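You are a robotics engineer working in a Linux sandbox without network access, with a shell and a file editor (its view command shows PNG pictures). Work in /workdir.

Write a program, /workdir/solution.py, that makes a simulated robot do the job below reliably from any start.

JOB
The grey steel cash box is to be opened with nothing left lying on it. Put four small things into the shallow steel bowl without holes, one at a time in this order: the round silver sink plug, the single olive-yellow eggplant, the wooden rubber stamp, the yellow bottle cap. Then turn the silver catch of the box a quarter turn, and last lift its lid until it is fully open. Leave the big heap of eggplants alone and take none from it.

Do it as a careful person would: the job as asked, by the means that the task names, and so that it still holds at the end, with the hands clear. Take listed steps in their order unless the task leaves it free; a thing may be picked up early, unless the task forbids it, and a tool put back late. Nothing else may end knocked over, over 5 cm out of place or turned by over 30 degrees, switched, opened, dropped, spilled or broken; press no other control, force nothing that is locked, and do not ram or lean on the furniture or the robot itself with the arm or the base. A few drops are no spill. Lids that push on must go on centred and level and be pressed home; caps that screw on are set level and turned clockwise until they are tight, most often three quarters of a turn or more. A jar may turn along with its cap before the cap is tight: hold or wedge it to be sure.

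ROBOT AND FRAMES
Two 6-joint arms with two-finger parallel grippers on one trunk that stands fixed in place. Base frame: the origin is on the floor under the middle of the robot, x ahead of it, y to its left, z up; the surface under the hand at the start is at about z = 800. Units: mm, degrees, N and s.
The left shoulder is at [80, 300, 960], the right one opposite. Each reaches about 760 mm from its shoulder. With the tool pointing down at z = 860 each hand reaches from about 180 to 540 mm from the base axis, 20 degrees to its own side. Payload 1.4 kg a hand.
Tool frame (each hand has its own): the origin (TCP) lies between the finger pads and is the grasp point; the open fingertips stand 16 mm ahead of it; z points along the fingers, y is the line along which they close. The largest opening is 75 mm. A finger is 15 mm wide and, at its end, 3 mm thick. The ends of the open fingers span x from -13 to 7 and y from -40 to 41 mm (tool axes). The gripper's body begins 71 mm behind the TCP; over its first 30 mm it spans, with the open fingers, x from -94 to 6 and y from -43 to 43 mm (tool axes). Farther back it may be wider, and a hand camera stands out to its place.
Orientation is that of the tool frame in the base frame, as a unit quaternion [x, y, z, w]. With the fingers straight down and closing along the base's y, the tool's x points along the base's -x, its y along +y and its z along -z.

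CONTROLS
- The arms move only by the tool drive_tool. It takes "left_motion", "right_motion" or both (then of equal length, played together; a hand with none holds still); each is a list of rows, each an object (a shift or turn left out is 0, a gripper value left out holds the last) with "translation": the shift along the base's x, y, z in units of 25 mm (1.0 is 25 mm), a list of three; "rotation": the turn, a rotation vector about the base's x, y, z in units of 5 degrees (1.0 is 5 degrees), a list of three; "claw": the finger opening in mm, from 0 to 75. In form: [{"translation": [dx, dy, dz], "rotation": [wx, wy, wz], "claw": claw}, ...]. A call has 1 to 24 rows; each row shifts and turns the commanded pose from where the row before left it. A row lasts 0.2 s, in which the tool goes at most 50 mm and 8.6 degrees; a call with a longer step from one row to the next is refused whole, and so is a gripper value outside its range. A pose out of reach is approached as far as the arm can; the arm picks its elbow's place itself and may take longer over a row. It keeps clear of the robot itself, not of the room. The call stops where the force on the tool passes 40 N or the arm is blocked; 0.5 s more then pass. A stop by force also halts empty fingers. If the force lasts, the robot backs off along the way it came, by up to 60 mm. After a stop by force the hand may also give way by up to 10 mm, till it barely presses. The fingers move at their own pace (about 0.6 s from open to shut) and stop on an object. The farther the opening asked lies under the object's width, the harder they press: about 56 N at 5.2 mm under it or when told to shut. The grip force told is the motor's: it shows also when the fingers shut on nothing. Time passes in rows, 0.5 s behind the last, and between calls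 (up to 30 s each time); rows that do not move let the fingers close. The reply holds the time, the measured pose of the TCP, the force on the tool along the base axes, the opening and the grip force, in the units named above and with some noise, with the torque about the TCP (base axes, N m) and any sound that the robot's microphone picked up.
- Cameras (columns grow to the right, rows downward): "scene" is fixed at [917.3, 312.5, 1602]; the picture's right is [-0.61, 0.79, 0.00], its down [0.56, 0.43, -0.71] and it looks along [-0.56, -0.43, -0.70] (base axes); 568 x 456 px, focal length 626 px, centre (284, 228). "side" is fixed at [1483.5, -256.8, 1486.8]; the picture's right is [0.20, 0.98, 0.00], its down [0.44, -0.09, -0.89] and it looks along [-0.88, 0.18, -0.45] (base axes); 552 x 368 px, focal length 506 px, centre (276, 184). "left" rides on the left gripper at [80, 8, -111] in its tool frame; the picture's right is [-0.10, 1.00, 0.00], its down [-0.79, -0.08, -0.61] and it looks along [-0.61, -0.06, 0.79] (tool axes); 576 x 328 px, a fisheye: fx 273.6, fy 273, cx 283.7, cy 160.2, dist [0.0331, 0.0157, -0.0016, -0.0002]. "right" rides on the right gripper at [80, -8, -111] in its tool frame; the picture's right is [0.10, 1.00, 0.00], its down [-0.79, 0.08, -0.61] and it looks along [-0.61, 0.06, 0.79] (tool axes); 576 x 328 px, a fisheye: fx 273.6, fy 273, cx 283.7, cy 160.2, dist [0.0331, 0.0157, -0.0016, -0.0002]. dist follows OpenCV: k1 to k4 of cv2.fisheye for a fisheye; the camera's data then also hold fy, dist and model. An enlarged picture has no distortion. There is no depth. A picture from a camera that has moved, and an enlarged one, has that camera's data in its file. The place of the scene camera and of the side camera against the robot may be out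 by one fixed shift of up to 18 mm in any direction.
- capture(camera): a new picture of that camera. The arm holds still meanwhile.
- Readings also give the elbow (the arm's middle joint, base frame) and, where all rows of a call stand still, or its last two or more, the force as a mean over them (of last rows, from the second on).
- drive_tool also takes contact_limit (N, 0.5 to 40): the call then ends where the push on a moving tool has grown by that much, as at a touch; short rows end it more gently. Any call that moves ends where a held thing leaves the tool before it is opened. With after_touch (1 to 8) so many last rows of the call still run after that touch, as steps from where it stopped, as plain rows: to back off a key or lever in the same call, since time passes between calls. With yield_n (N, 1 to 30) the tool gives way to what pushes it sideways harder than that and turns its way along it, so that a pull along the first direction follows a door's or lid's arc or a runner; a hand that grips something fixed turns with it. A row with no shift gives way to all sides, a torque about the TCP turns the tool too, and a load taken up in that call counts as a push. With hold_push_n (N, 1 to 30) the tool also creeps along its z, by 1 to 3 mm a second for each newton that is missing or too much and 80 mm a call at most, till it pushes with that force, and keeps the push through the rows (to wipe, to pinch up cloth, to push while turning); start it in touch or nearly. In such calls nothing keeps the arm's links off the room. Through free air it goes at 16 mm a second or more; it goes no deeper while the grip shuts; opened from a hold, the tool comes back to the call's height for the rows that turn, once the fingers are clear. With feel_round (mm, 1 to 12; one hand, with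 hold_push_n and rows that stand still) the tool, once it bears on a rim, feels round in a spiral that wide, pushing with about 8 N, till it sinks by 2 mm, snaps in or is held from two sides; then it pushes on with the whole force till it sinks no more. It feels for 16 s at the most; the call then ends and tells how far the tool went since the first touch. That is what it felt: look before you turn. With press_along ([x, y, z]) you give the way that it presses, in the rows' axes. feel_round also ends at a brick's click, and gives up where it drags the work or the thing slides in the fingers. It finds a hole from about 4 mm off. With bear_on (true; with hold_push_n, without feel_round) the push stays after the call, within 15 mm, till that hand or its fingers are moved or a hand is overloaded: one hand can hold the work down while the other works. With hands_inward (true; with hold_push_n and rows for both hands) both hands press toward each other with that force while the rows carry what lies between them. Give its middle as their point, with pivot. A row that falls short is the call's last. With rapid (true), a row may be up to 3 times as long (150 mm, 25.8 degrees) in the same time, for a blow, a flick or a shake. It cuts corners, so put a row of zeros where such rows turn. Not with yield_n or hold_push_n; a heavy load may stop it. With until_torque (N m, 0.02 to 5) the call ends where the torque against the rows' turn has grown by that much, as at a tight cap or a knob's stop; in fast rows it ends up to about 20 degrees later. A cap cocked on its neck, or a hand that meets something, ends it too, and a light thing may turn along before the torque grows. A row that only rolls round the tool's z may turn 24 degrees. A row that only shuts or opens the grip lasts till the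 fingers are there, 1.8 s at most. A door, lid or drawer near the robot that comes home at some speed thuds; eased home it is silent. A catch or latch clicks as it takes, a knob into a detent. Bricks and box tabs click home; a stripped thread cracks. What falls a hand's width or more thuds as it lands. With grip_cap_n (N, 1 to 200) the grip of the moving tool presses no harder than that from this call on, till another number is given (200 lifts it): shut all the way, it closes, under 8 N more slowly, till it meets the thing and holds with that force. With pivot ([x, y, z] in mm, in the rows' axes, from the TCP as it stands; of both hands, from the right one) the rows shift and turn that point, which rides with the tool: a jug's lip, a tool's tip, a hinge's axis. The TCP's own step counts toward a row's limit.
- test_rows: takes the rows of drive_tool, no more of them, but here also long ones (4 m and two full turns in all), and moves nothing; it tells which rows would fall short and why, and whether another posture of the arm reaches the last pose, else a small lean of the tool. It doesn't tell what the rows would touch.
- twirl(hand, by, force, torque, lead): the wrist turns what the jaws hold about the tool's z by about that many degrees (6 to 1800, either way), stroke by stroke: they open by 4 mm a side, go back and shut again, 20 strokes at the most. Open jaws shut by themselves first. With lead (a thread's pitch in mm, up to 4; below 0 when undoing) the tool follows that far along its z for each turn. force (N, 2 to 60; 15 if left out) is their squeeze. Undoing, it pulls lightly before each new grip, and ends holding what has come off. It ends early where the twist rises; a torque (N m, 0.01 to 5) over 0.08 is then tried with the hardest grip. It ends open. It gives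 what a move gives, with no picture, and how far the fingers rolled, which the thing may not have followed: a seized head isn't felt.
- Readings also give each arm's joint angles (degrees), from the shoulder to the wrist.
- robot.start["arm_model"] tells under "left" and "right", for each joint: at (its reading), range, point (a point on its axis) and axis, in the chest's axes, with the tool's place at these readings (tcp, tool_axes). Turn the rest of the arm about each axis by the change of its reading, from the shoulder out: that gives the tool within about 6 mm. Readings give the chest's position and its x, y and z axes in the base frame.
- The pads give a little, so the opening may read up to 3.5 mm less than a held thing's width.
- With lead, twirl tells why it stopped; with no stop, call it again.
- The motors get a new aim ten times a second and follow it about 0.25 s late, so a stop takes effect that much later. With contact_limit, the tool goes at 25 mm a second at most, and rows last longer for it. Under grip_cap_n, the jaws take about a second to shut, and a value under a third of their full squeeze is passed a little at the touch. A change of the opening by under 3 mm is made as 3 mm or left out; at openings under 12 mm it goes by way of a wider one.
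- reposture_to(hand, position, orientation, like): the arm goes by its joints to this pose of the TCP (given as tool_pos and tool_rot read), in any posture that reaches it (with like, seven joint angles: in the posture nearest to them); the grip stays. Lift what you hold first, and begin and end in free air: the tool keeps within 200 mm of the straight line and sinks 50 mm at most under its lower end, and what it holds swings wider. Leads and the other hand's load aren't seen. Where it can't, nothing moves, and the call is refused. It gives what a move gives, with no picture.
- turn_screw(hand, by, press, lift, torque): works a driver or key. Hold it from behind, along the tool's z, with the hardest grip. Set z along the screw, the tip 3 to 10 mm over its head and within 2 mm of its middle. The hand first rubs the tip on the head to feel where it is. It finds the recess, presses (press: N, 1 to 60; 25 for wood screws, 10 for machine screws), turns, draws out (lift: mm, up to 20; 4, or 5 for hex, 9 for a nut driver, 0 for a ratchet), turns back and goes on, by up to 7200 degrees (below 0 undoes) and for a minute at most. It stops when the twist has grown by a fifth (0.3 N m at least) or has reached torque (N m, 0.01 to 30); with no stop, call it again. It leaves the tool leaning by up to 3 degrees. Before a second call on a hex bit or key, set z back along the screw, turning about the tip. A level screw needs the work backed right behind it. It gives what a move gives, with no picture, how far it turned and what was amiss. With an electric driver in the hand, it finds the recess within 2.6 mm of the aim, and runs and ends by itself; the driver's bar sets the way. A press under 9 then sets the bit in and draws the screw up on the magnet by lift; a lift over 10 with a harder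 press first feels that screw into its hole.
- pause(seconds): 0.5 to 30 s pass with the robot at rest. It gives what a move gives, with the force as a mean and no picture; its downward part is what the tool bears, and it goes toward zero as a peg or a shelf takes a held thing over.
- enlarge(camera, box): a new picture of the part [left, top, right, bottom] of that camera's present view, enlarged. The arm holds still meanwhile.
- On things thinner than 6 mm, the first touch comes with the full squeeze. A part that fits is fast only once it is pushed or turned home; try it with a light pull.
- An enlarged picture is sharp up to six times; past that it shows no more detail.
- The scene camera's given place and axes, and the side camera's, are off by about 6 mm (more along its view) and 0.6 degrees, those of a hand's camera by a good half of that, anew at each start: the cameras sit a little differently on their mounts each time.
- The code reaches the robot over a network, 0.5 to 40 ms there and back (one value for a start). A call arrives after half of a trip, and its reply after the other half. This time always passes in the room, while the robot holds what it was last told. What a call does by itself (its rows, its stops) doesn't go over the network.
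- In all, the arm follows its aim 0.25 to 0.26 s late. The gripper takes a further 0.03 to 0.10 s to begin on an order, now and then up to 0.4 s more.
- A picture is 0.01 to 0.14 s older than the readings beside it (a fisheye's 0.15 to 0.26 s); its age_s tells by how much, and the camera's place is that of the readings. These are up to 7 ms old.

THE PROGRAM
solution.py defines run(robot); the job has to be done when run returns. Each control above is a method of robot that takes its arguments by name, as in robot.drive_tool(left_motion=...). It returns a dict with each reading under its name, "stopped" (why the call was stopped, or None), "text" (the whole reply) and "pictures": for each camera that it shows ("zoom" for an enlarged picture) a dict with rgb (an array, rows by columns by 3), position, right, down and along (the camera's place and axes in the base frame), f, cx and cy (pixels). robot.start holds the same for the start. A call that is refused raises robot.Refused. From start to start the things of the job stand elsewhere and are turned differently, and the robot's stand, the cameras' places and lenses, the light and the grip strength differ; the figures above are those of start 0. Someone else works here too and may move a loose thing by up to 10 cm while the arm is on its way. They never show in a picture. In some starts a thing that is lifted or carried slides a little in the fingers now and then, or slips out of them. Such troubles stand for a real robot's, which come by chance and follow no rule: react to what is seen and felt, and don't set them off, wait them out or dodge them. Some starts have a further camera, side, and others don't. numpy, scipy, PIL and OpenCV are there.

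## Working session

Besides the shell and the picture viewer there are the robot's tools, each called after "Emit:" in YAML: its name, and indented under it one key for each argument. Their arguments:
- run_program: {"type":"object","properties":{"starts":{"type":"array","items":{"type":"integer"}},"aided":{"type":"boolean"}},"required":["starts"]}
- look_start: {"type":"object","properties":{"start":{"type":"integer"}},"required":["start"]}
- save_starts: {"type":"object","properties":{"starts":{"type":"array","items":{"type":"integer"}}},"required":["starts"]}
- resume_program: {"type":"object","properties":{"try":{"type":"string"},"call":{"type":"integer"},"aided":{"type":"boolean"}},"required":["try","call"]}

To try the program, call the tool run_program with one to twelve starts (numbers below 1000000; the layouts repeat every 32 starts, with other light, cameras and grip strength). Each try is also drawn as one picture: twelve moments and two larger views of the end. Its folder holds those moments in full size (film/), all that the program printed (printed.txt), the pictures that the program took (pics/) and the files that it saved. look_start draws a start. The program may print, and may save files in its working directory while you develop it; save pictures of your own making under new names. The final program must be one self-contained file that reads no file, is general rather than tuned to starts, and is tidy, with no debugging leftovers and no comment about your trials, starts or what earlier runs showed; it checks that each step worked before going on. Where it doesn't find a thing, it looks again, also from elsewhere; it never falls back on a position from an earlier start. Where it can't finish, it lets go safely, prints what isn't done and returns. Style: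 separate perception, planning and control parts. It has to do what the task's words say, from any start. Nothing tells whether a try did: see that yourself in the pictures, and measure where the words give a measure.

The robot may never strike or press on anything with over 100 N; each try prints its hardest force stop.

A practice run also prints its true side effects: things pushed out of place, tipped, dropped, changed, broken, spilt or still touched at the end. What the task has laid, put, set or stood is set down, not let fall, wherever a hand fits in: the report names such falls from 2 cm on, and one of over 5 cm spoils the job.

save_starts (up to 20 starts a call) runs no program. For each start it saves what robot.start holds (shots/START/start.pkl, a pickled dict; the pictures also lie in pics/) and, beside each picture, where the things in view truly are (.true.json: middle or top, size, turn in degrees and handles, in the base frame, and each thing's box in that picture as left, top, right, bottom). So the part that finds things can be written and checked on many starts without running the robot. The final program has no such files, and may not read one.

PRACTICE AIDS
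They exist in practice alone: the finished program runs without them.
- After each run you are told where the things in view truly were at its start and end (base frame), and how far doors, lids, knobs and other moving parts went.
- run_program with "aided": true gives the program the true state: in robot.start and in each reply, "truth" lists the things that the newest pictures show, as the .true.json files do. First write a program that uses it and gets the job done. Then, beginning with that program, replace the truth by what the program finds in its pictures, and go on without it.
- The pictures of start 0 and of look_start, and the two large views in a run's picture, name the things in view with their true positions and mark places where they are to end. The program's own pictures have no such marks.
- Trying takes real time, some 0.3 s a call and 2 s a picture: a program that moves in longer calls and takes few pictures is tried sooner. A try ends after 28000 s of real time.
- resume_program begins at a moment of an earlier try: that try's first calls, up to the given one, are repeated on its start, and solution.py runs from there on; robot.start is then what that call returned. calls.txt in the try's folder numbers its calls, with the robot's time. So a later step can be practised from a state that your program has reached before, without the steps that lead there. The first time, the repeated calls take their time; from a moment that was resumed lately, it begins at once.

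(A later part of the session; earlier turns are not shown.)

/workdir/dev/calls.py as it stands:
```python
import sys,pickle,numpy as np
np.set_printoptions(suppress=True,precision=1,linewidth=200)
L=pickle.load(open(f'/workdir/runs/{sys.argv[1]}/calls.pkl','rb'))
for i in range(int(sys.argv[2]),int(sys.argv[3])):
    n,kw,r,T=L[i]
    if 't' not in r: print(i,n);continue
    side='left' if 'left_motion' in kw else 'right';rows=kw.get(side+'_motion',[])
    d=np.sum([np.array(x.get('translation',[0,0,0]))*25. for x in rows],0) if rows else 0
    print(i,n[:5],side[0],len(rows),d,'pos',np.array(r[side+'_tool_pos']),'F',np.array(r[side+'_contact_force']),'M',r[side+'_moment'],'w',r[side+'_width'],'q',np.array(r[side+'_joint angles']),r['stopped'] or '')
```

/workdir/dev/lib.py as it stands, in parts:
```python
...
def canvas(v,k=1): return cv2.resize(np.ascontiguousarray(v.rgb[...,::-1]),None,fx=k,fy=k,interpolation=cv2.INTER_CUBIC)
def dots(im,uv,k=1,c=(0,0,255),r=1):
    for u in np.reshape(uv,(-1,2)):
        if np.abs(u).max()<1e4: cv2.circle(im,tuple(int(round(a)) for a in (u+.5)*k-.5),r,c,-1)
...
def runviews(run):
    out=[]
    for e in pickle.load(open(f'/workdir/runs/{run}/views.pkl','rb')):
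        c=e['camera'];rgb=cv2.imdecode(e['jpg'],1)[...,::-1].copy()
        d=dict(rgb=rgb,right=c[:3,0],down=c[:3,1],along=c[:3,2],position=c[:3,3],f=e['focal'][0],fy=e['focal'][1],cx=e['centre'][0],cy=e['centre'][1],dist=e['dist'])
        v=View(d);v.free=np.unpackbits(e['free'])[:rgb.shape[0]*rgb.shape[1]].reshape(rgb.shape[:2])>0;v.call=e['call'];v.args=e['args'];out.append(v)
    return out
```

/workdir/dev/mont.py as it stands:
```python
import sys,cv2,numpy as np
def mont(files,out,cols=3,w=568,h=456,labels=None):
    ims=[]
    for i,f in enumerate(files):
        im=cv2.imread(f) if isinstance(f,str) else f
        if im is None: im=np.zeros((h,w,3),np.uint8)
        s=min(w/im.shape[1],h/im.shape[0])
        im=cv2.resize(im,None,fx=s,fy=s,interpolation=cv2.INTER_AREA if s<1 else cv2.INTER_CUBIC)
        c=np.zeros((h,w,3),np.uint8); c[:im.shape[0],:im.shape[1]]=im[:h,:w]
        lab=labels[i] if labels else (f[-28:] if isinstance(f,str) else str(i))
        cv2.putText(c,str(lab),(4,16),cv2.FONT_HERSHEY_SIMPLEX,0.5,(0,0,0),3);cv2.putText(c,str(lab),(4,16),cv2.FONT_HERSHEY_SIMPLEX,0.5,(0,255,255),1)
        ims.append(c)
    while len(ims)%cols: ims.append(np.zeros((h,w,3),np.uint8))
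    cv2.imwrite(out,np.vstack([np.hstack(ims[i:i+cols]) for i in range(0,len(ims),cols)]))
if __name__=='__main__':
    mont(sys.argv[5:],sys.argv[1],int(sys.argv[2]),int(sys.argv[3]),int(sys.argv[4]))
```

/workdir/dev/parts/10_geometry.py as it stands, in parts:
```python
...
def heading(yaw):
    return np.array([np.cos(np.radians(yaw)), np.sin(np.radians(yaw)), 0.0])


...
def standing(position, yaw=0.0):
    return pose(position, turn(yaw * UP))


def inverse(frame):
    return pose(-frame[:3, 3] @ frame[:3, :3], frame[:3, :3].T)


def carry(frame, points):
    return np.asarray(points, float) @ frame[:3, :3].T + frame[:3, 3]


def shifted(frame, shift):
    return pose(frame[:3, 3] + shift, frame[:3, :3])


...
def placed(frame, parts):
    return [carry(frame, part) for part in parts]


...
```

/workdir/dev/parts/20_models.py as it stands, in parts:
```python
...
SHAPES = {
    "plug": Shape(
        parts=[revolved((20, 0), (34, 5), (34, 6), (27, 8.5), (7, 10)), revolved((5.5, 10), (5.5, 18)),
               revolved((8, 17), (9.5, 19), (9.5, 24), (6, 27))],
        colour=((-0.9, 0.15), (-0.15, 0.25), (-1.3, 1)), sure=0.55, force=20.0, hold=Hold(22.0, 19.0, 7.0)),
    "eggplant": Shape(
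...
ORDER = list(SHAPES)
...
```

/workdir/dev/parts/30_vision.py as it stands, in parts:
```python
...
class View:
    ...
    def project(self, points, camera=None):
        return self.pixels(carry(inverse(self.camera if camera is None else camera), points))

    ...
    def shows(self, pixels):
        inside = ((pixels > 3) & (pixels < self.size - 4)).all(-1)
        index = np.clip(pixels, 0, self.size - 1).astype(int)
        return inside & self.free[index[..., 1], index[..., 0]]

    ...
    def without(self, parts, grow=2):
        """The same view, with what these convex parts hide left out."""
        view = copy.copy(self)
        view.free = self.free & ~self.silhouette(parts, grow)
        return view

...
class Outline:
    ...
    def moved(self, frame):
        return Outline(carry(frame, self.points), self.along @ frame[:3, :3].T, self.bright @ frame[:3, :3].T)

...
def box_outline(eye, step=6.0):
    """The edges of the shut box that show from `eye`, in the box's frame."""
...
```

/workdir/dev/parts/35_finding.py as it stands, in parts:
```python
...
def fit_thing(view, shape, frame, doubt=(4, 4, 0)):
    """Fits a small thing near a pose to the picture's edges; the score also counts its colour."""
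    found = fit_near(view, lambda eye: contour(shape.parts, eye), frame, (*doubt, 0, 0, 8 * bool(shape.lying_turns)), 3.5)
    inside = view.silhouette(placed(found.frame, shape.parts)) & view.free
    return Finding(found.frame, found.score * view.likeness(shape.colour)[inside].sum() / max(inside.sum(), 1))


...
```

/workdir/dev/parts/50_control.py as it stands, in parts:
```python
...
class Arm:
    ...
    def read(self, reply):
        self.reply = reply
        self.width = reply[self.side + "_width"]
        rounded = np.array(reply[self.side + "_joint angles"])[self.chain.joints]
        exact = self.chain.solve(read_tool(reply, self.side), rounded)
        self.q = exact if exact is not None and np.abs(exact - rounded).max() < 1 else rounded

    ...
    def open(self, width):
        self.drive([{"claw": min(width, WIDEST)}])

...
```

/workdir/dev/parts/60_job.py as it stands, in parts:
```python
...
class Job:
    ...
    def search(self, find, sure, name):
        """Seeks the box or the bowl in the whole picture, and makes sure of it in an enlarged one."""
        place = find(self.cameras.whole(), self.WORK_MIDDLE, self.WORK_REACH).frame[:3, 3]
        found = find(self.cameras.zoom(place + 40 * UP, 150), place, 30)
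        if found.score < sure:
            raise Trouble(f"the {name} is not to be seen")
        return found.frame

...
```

```bash
cd /workdir; cat > dev/stats.py <<'EOF'
import sys,re,glob,numpy as np,collections
np.set_printoptions(suppress=True,precision=2,linewidth=220)
D=collections.defaultdict(list)
num=lambda s:np.array([float(x) for x in s.split()])
for f in sorted(sum([glob.glob(f'/workdir/runs/{p}*/log.txt') for p in sys.argv[1:]],[])):
    s=f.split('/')[-2];cur=None
    for l in open(f):
        m=re.match(r'\[\d+ t\d+\] pick (\w+)',l)
        if m: cur=m[1]
        if 'turn_catch' in l: cur='catch'
        m=re.search(r'fit_thing v\d+ (\w+) \[([^]]*)\] \((.*)\) => \[([^]]*)\].* s (\S+)',l)
        if m:
            k='hover' if m[3].startswith('4') else 'held';D[k,m[1],'score'].append((float(m[5]),s));d=num(m[4])-num(m[2])
            D[k,m[1],'dz'].append((d[2],s));D[k,m[1],'dxy'].append((np.hypot(*d[:2]),s))
        m=re.search(r'find_thing v(\d+) (\w+) .* => \[([^]]*)\].* s (\S+)',l)
        if m: D['first' if cur is None else 'seek',m[2],'score'].append((float(m[4]),s))
        m=re.search(r'grip right (\S+) (\S+)',l)
        if m: D['grip',cur,'w'].append((float(m[1]),s));D['grip',cur,'F'].append((float(m[2]),s))
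        m=re.search(r'check_place \[([^]]*)\]',l)
        if m: D['offset',cur,'mm'].append((np.linalg.norm(num(m[1])),s))
        m=re.search(r'fit_bowl v\d+ \[([^]]*)\] \(6.* => \[([^]]*)\].* s (\S+)',l)
        if m: d=num(m[2])-num(m[1]);D['handbowl','','score'].append((float(m[3]),s));D['handbowl','','dxy'].append((np.hypot(*d[:2]),s));D['handbowl','','dz'].append((d[2],s))
        m=re.search(r'sight_box .*sd\[([^]]*)\] => \[([^]]*)\] (\d+)/(\d+)',l)
        if m and num(m[1])[0]<10: D['sight',cur or 'cal','share'].append((int(m[3])/max(int(m[4]),1),s));D['sight',cur or 'cal','mm'].append((np.linalg.norm(num(m[2])[:3]),s));D['sight',cur or 'cal','hits'].append((int(m[3]),s))
        m=re.search(r'(find_catch_angle|find_lid_angle).* => \((\S+), (\S+)\)',l)
        if m: D[m[1],'','score'].append((float(m[3]),s))
        if m and m[1]=='find_lid_angle': D[m[1],'','angle'].append((float(m[2]),s))
        m=re.search(r'(fit_open_box|find_box|find_bowl).* s (\S+)',l)
        if m: D[m[1],'','score'].append((float(m[2]),s))
        m=re.search(r'settle (\w+) .* err \[([^]]*)\]',l)
        if m: D['settle',m[1],'mm'].append((np.linalg.norm(num(m[2])),s))
        m=re.search(r'\[cpu\] (\S+)',l)
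        if m: D['cpu','','s'].append((float(m[1]),s))
        if '[sound]' in l or '[stopped]' in l: print(s,l.strip()[:150])
for k in sorted(D):
    v=sorted(D[k]);print(*k,len(v),np.percentile([a for a,b in v],[0,10,50,90,100]),v[0][1][4:],v[-1][1][4:])
EOF
python dev/stats.py 013 014
```

```text
014_start108 [stopped] 149 stopped in row 4 (right hand): the held thing left the tool; the commanded pose is now the measured one
cpu  s 5 [4.38 4.5  5.34 6.19 6.33] start110 start118
find_bowl  score 28 [0.75 0.82 0.88 0.93 0.95] start122 start0
find_box  score 28 [0.64 0.7  0.81 0.89 0.92] start114 start116
find_catch_angle  score 51 [0.4  0.63 0.73 0.88 0.91] start100 start100
find_lid_angle  angle 14 [ 99.12  99.2   99.75 100.92 101.19] start116 start122
find_lid_angle  score 14 [0.74 0.78 0.86 0.9  0.91] start118 start1
first cap score 14 [0.75 0.78 0.85 0.89 0.9 ] start110 start104
first eggplant score 14 [0.71 0.73 0.78 0.85 0.88] start0 start110
first plug score 14 [0.72 0.78 0.83 0.88 0.89] start114 start0
first stamp score 14 [0.64 0.67 0.72 0.8  0.82] start114 start104
fit_open_box  score 14 [0.56 0.67 0.79 0.87 0.89] start1 start116
grip cap F 14 [ 4.7   4.95  6.3   7.17 10.7 ] start102 start112
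grip cap w 14 [31.1 31.1 31.2 31.4 31.4] start0 start114
grip catch F 26 [28.5  29.3  30.8  35.05 45.2 ] start108 start0
grip catch w 26 [3.8 3.8 4.7 8.9 9.6] start108 start106
grip eggplant F 14 [3.4  3.7  5.9  7.07 7.1 ] start118 start122
grip eggplant w 14 [29.6  29.76 30.05 30.64 30.7 ] start108 start118
grip plug F 14 [15.8  15.86 16.5  19.62 20.3 ] start112 start1
grip plug w 14 [19.4  19.5  19.65 19.8  20.2 ] start1 start116
grip stamp F 14 [13.8  14.19 15.05 16.36 17.1 ] start110 start122
grip stamp w 14 [30.   30.13 30.35 30.6  30.6 ] start116 start114
handbowl  dxy 56 [0.92 1.67 3.54 5.21 6.41] start112 start106
handbowl  dz 56 [-5.7  -4.25 -2.7  -1.35 -0.1 ] start104 start110
handbowl  score 56 [0.7  0.76 0.83 0.89 0.97] start110 start102
held cap dxy 14 [0.1  0.11 0.61 1.2  1.92] start120 start100
held cap dz 14 [-2.4  -0.5  -0.05  0.47  0.5 ] start102 start118
held cap score 14 [0.12 0.17 0.29 0.45 0.58] start100 start102
held eggplant dxy 14 [0.   0.11 0.27 1.2  1.4 ] start0 start116
held eggplant dz 14 [-1.   -0.97 -0.2   0.3   0.3 ] start1 start116
held eggplant score 14 [0.22 0.34 0.41 0.47 0.5 ] start114 start108
held plug dxy 14 [0.58 0.67 1.5  2.26 2.38] start1 start118
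held plug dz 14 [-0.6  -0.5  -0.3   0.77  1.6 ] start120 start114
held plug score 14 [0.67 0.7  0.73 0.81 0.82] start100 start112
held stamp dxy 14 [0.22 0.33 1.19 1.6  2.52] start110 start0
held stamp dz 14 [-0.8  -0.48  0.25  0.9   1.1 ] start114 start120
held stamp score 14 [0.49 0.5  0.57 0.65 0.69] start120 start112
hover cap dxy 16 [0.22 0.3  0.67 1.01 1.24] start114 start122
hover cap dz 16 [-0.6 -0.6 -0.2  0.1  0.2] start108 start120
hover cap score 16 [0.27 0.31 0.47 0.67 0.74] start1 start112
hover eggplant dxy 14 [0.61 1.06 1.96 4.06 4.42] start108 start0
hover eggplant dz 14 [0.7  1.03 1.4  1.77 1.8 ] start108 start122
hover eggplant score 14 [0.58 0.58 0.67 0.76 0.81] start106 start112
hover plug dxy 14 [0.14 0.39 0.73 1.18 1.44] start110 start114
hover plug dz 14 [-1.7  -1.7  -1.35 -0.69 -0.6 ] start112 start118
hover plug score 14 [0.71 0.76 0.89 0.92 0.93] start118 start100
hover stamp dxy 14 [0.45 0.9  2.31 6.06 6.34] start1 start118
hover stamp dz 14 [-0.2  -0.04  0.95  1.67  1.8 ] start1 start110
hover stamp score 14 [0.49 0.52 0.57 0.6  0.65] start120 start116
offset cap mm 14 [0.   0.04 0.31 0.9  1.07] start1 start122
offset eggplant mm 14 [0.22 0.32 0.7  1.13 1.39] start118 start1
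offset plug mm 14 [0.1  0.19 0.5  1.28 1.3 ] start114 start0
offset stamp mm 14 [0.37 0.43 0.7  1.68 1.84] start116 start114
seek cap score 5 [0.   0.23 0.65 0.67 0.69] start118 start108
seek eggplant score 10 [0.6  0.62 0.74 0.83 0.88] start102 start108
seek plug score 4 [0.59 0.59 0.68 0.84 0.87] start1 start0
settle left mm 16 [0.62 0.81 1.23 1.49 2.16] start118 start116
settle right mm 152 [0.14 0.77 1.36 2.45 8.37] start114 start102
sight cal hits 12 [113.  118.  120.5 123.8 125. ] start110 start114
sight cal mm 12 [1.87 1.93 2.33 2.44 2.94] start116 start114
sight cal share 12 [0.79 0.82 0.84 0.85 0.87] start110 start112
sight cap hits 14 [66.  66.  68.5 78.5 83. ] start102 start116
sight cap mm 14 [0.24 0.75 1.48 1.73 4.57] start120 start118
sight cap share 14 [0.63 0.67 0.73 0.77 0.8 ] start110 start122
sight catch hits 83 [ 46.   56.   79.  113.8 133. ] start116 start122
sight catch mm 83 [0.45 0.97 1.93 3.86 8.1 ] start108 start100
sight catch share 83 [0.46 0.53 0.64 0.8  0.86] start110 start122
sight eggplant hits 12 [37.  38.2 42.  44.9 45. ] start102 start114
sight eggplant mm 12 [1.44 1.72 3.37 5.18 5.45] start102 start108
sight eggplant share 12 [0.6  0.6  0.66 0.68 0.68] start110 start104
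sight plug hits 12 [ 67.   71.1  77.  109.3 112. ] start100 start104
sight plug mm 12 [0.68 1.32 1.63 2.47 3.26] start112 start102
sight plug share 12 [0.64 0.65 0.68 0.84 0.86] start100 start122
sight stamp hits 12 [28.  28.1 32.  34.9 36. ] start110 start108
sight stamp mm 12 [0.45 0.48 0.9  1.58 1.6 ] start112 start108
sight stamp share 12 [0.67 0.69 0.72 0.78 0.79] start110 start104
```

```bash
cd /workdir; for f in runs/01[34]_*/log.txt; do echo -n "$(echo $f|cut -c10-18) "; sed -n '/turn_catch/,/open_lid/p' $f | grep -E "settle right|grip right|find_catch" | sed -E 's/ *find_catch_angle.*=> \(([^,]*),.*/a\1/; s/ *settle right \[.* ([0-9.]+) *\] err \[([^]]*)\].*/goal \1 err \2/; s/ *grip right (\S+) \S+ \[.* ([0-9.]+) *\]/w \1 z \2/' | tr '\n' ' ' | sed -E 's/ +/ /g'; echo; done; grep -B3 -A3 "settle right.*err" runs/014_start102/log.txt | grep -E "settle right" | cut -c1-120
```

```text
start0/lo a-0.53 goal 891.1 err -1.2 -1.2 -1.4 w 7.0 z 889.3 a92.11 
start1/lo a-0.78 goal 891.2 err -0.3 -1.2 -0.5 w 4.6 z 891.2 a81.49 a82.46 goal 890.6 err 1. 0.5 2. w 4.0 z 895.5 a89.97 
start100/ a-0.50 goal 890.7 err 1. 0.7 0.9 w 4.2 z 891.1 a88.84 a90.58 goal 890.1 err 0.9 0.3 -0.1 w 4.0 z 889.5 a90.29 
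start102/ a2.44 goal 892.1 err -0.1 0.3 0.9 w 5.1 z 892.1 a82.59 a82.64 goal 891.5 err 0.2 -0.2 -1.8 w 6.3 z 891.2 a89.94 
start104/ a-0.19 goal 891.1 err -0.4 1. 0.4 w 4.1 z 891.4 a88.94 a90.49 goal 890.5 err -0.1 -0.4 -0.8 w 4.8 z 889.3 a90.67 
start106/ a-0.40 goal 890.7 err -3.5 -1.8 -4.7 w 9.6 z 885.2 a89.05 a90.84 goal 890.1 err 0. -1.2 -2.2 w 4.2 z 888.6 a90.23 
start108/ a-1.00 goal 889.5 err 0.1 -0.8 -1.3 w 9.5 z 889. a0.13 goal 890.1 err -0.7 -0.2 1.3 w 3.8 z 893.2 a88.49 
start110/ a-0.34 goal 891.8 err -0. 0.2 -1. w 5.1 z 891.6 a89.19 a88.76 goal 891.4 err 0.4 -0.2 0.8 w 5.9 z 890. a89.87 
start112/ a-0.51 goal 890.1 err -1.1 0.1 -0.8 w 3.8 z 891.2 a89.92 a90.80 goal 889.5 err 0.8 -0.1 -0.2 w 3.8 z 889.8 a90.62 
start114/ a-0.53 goal 890.6 err -0.1 0.3 1. w 4.0 z 892.3 a89.69 
start116/ a-0.82 goal 890.1 err -0. 0.7 0.8 w 4.0 z 890.6 a81.15 a79.25 goal 889.5 err 1.2 0.2 0.1 w 3.8 z 889.7 a90.23 
start118/ a-0.86 goal 891.8 err 0.3 0.8 0.2 w 8.2 z 889.5 a87.84 a88.91 goal 891.3 err -0.3 0.1 -0.7 w 5.9 z 890.9 a89.32 
start120/ a0.94 goal 891.8 err 0.4 0.1 -1.3 w 8.3 z 890.6 a89.60 a87.67 goal 891. err 1.1 0.6 0. w 5.1 z 890.5 a89.32 
start122/ a-1.37 goal 891.1 err -0.5 0.4 -1.2 w 4.3 z 889.8 a85.75 a88.20 goal 890.5 err 0.9 -0. 0.5 w 9.5 z 886.5 a90.21 
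    settle right [492.   20.7 894. ] err [-0.  -1.3 -0.6] F [-5.1 -4.6 -1.5]
    settle right [ 606.  -212.7  841.7] err [1.1 0.1 8.3] F [ 1.3  0.9 -1.2]
    settle right [483.6 136.2 885.9] err [ 0.3 -0.5  0.1] F [-4.4 -3.6 -0.1]
    settle right [ 666.3 -230.5  832.3] err [-0.7  0.5 -1.7] F [-6.7 -0.2  1.8]
    settle right [554.5  91.  928.5] err [ 0.1 -1.2 -0.5] F [-4.4 -3.4 -1. ]
    settle right [ 625.5 -272.6  876.4] err [ 0.4 -0.2  1.3] F [-0.9  0.6  2.5]
    settle right [437.4  82.1 885.8] err [0.6 0.3 0. ] F [1.1 1.3 3.1]
    settle right [ 565.2 -254.1  839.1] err [-2.  -0.3 -3.4] F [ 0.4  0.9 -1.2]
    settle right [499.2 -34.4 892.1] err [-0.1  0.3  0.9] F [1.2 1.4 1.3]
    settle right [493.8 -30.8 891.5] err [ 0.2 -0.2 -1.8] F [-4.6 -1.8 -1.4]
    settle right [445.    4.6 891.5] err [1.4 0.8 0.9] F [-1.2 -0.4  0.3]
```

```bash
cd /workdir; grep -n -A3 "set_down" runs/014_start102/log.txt | head -5; python dev/calls.py 014_start102 30 41 | cut -c1-175; grep -m1 catch_stroke runs/014_start106/log.txt; python dev/calls.py 014_start106 132 146 | cut -c1-175
```

```text
35:[34 t55] set_down [ 606.  -212.7  829.7]
36-    settle right [ 606.  -212.7  841.7] err [1.1 0.1 8.3] F [ 1.3  0.9 -1.2]
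37-    open right 39.6 [ 610.1 -211.7  839.1] F [-4.2 -1.1  0.4]
38-[41 t71] survey
--
30 drive r 8 [ 0.4  0.4 27.2] pos [495.   18.9 907.2] F [-3.9 -2.7 -2.4] M [0.02, -0.02, -0.03] w 19.8 q [38.  54.4  0.  42.3 60.3 99.1 12.8] 
31 drive r 17 [ 114.2 -220.   -39.1] pos [ 607.  -200.2  874.4] F [-3.6 -0.2  0.3] M [-0.03, 0.04, -0.01] w 19.8 q [11.1 56.6  0.  46.1 51.9 92.9  1.8] 
32 drive r 3 [0. 0. 0.] pos [ 607.  -200.2  874.3] F [-3.8 -0.6  0.1] M [-0.03, 0.08, -0.02] w 19.8 q [11.1 56.6  0.  46.1 51.9 92.9  1.8] 
33 capture
34 drive r 13 [ -4.5  -3.7 -45.8] pos [ 604.9 -202.9  830. ] F [-1.8  0.2  0. ] M [-0.03, 0.04, -0.05] w 19.8 q [10.9 58.5  0.  52.3 45.1 92.9  1.5] 
35 drive r 8 [ 6.5  1.2 13.7] pos [ 608.6 -202.5  832. ] F [-2.6 -0.5 -1.9] M [-0.03, -0.01, -0.04] w 19.8 q [10.8 58.9  0.  51.3 45.1 92.7  1.3] 
36 drive r 7 [-1.8 -0.3  7.6] pos [ 606.7 -203.2  832. ] F [-0.2  0.  -1.3] M [0.0, -0.03, 0.0] w 19.8 q [10.8 58.8  0.  51.3 45.7 92.7  1.3] 
37 drive r 7 [1.7 0.3 8.4] pos [ 608.7 -202.8  842.1] F [ 1.3  0.9 -1.2] M [-0.05, 0.01, -0.04] w 19.8 q [10.7 57.8  0.  51.  45.9 92.6  1.3] 
38 drive r 10 [  0.    0.3 -27.4] pos [ 611.4 -202.1  832. ] F [-2.4 -1.7  0.2] M [0.0, 0.01, -0.03] w 19.8 q [10.8 57.9  0.  53.4 42.6 92.6  1.3] 
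39 drive r 1 [0. 0. 0.] pos [ 611.7 -201.8  830.9] F [-4.2 -1.1  0.4] M [0.04, 0.06, -0.02] w 39.6 q [10.8 58.2  0.  53.  42.8 92.6  1.3] 
40 drive r 11 [-2.1  1.6 63. ] pos [ 608.8 -200.6  880.1] F [4.1 2.  0.2] M [0.08, 0.02, 0.01] w 39.6 q [10.9 53.6  0.  50.9 47.7 92.6  1.3] 
[129 t242] catch_stroke
132 capture
133 drive r 4 [-1.  -6.7 -7.7] pos [447.6 -21.7 908.3] F [3.3 2.8 1.3] M [0.04, 0.08, 0.02] w 75.0 q [ 37.9  54.8   0.   40.1  77.3  90.7 -21.8] 
134 drive r 1 [0. 0. 0.] pos [449.2 -21.9 910.4] F [6.1 5.7 1. ] M [-0.03, 0.05, -0.02] w 24.0 q [ 37.9  54.7   0.   39.7  77.4  91.3 -21.7] 
135 drive r 7 [4.1 8.6 3.2] pos [453.5 -15.5 906.4] F [6.  4.1 1.9] M [-0.1, -0.03, -0.01] w 24.0 q [ 38.1  53.7   0.   42.4  73.8  90.8 -21.8] 
136 drive r 8 [ -2.3  -2.8 -13.8] pos [452.1 -16.8 896. ] F [3.6 3.4 0.6] M [-0.03, 0.0, 0.03] w 24.0 q [ 38.   53.1   0.   45.8  71.2  90.8 -21.4] 
137 drive r 7 [-1.8 -1.4 -8.5] pos [449.1 -19.  888.7] F [-2.5 -1.4 -1.1] M [-0.04, -0.04, 0.02] w 24.0 q [ 38.   53.1   0.   47.6  70.4  90.8 -21.5] 
138 drive r 7 [3.4 2.7 6.6] pos [454.2 -15.4 899.2] F [-4.6 -3.7 -1.6] M [0.01, -0.09, 0.04] w 24.0 q [ 38.   52.9   0.   45.4  71.   90.8 -21.5] 
139 drive r 8 [ -5.8  -4.6 -14. ] pos [447.3 -19.4 887.9] F [-4.2 -3.4 -0.9] M [0.0, -0.02, 0.0] w 24.0 q [ 38.1  53.4   0.   47.2  71.1  90.6 -21.5] 
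140 drive r 3 [0. 0. 0.] pos [449.1 -20.1 887.2] F [-5.  -3.2  0.7] M [0.01, -0.06, 0.09] w 9.6 q [ 38.   53.5   0.   47.2  70.9  91.1 -21.6] 
141 drive r 24 [ 4.8  1.6 14.6] pos [450.6 -20.2 889.9] F [6.5 5.  0.3] M [0.06, 0.18, -0.07] w 9.6 q [ 41.   44.3   0.   64.   63.   91.  -71.8] 
142 drive r 20 [ 1.3 -3.   0.5] pos [451.9 -21.3 890.6] F [ 2.1  3.6 -0.6] M [-0.03, 0.01, -0.26] w 9.3 q [  40.8   37.     0.    77.3   56.6   91.3 -109.2] 
143 drive r 1 [0. 0. 0.] pos [452.5 -20.7 891.9] F [ 3.3  4.3 -0.1] M [-0.01, 0.02, -0.08] w 26.4 q [  40.8   36.8    0.    77.3   56.6   91.3 -110.2] 
144 drive r 7 [ 3.6 -2.4 16.8] pos [454.8 -22.6 905.2] F [-0.1  1.4 -2.3] M [0.03, -0.03, -0.01] w 26.4 q [  40.5   36.5    0.    74.8   59.5   91.4 -110.7] 
145 drive r 8 [-0.7 -0.6 25. ] pos [454.4 -23.1 930.5] F [ 0.1  0.6 -2.4] M [0.05, 0.03, -0.05] w 26.4 q [  40.4   35.8    0.    70.3   64.8   91.4 -110.8] 
```

```bash
cd /workdir; python - <<'EOF'
exec(open('/workdir/dev/lib.py').read())
V=runviews('014_start100');v=V[33]
hand_old=np.array([453.,-30.9,933.3]);box=standing([441,76.2,800],-119.9)
ims=[]
for n in (32,33):
    v=V[n];im=canvas(v,1.5)
    o=box_outline(carry(inverse(box),v.eye)).moved(box);dots(im,v.project(o.points),1.5)
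    ims.append(im)
cv2.imwrite('/workdir/v/a.png',np.vstack(ims))
EOF
```

```text
(no output)
```

View /workdir/v/a.png

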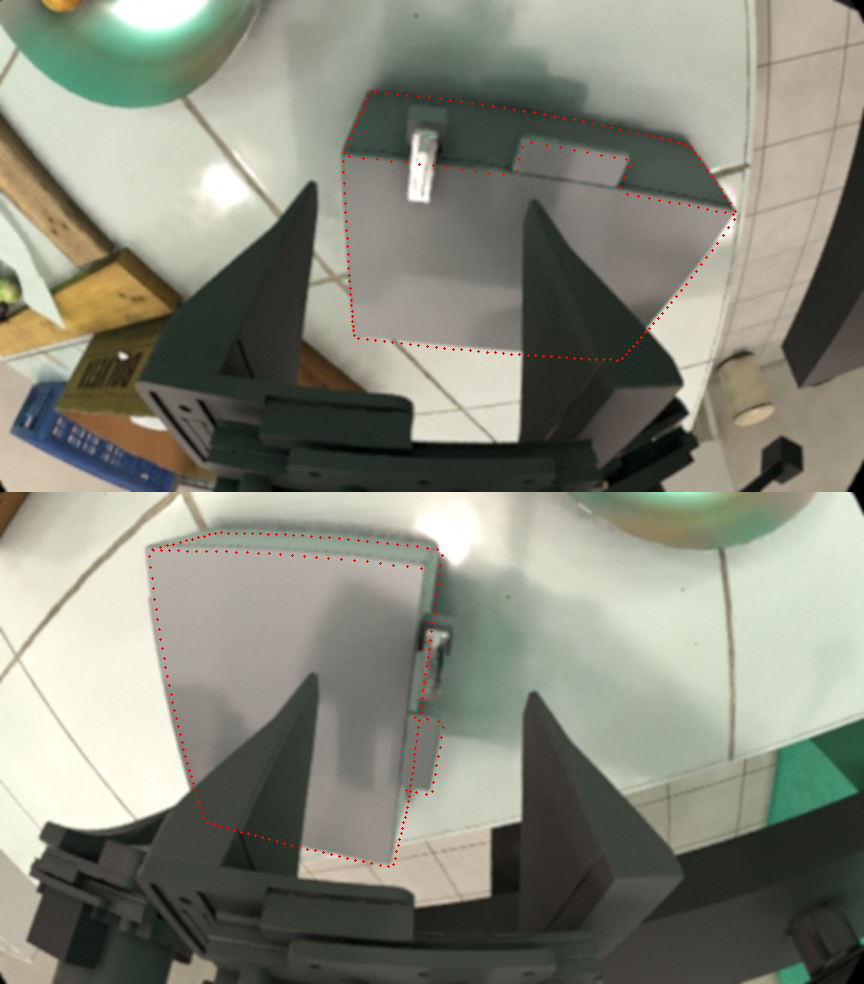

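```bash
cd /workdir; cp -r dev/parts dev/parts_old2; cat > dev/tn.py <<'EOF'
exec(open('/workdir/dev/lib.py').read())
import re
num=lambda s:np.array([float(x) for x in s.split()])
rng=np.random.default_rng(0);R={}
for d in sorted(glob.glob('/workdir/runs/01[34]_*')):
    V=runviews(d.split('/')[-1]);things={}
    for l in open(d+'/log.txt'):
        m=re.search(r'find_thing v\d+ (\w+) .* => \[([^]]*)\] yaw (\S+)',l)
        if m and num(m[2])[2]>860: things[m[1]]=standing(num(m[2]),float(m[3]))
        m=re.search(r'check_place v(\d+) (\w+)',l)
        if m:
            v=V[int(m[1])];on=ORDER[ORDER.index(m[2]):]
            for n in on:
                w=v.without([p for o in on if o!=n for p in placed(things[o],SHAPES[o].parts)])
                vis=w.shows(w.project(carry(things[n],SHAPES[n].points))).mean()
                s=fit_thing(w,SHAPES[n],things[n],(4,4,1.5)).score
                f=shifted(things[n],45*heading(rng.uniform(0,360)))
                s0=fit_thing(w,SHAPES[n],f,(4,4,1.5)).score
                R.setdefault((m[2],n),[]).append((vis,s,s0))
np.set_printoptions(precision=2)
for k,r in R.items():
    r=np.array(r);print(k,'vis',np.percentile(r[:,0],[0,50,100]),'score',np.sort(r[r[:,0]>0.7,1])[:4],'absent',np.sort(r[:,2])[-3:])
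EOF
python dev/tn.py
```

```text
('plug', 'plug') vis [1. 1. 1.] score [0.71 0.74 0.76 0.8 ] absent [0.29 0.29 0.31]
('plug', 'eggplant') vis [0. 1. 1.] score [0.71 0.74 0.76 0.79] absent [0.   0.01 0.19]
('plug', 'stamp') vis [0.7  0.97 1.  ] score [0.49 0.53 0.53 0.54] absent [0.17 0.2  0.21]
('plug', 'cap') vis [0.9 1.  1. ] score [0.56 0.59 0.6  0.62] absent [0. 0. 0.]
('eggplant', 'eggplant') vis [1. 1. 1.] score [0.51 0.53 0.53 0.58] absent [0.   0.03 0.16]
('eggplant', 'stamp') vis [0.83 0.99 1.  ] score [0.43 0.46 0.46 0.48] absent [0.18 0.22 0.39]
('eggplant', 'cap') vis [0.17 0.39 0.7 ] score [] absent [0. 0. 0.]
('stamp', 'stamp') vis [0.95 0.95 0.98] score [0.48 0.51 0.52 0.53] absent [0.19 0.2  0.23]
('stamp', 'cap') vis [0. 0. 0.] score [] absent [0. 0. 0.]
('cap', 'cap') vis [1. 1. 1.] score [0.26 0.29 0.34 0.36] absent [0. 0. 0.]
```

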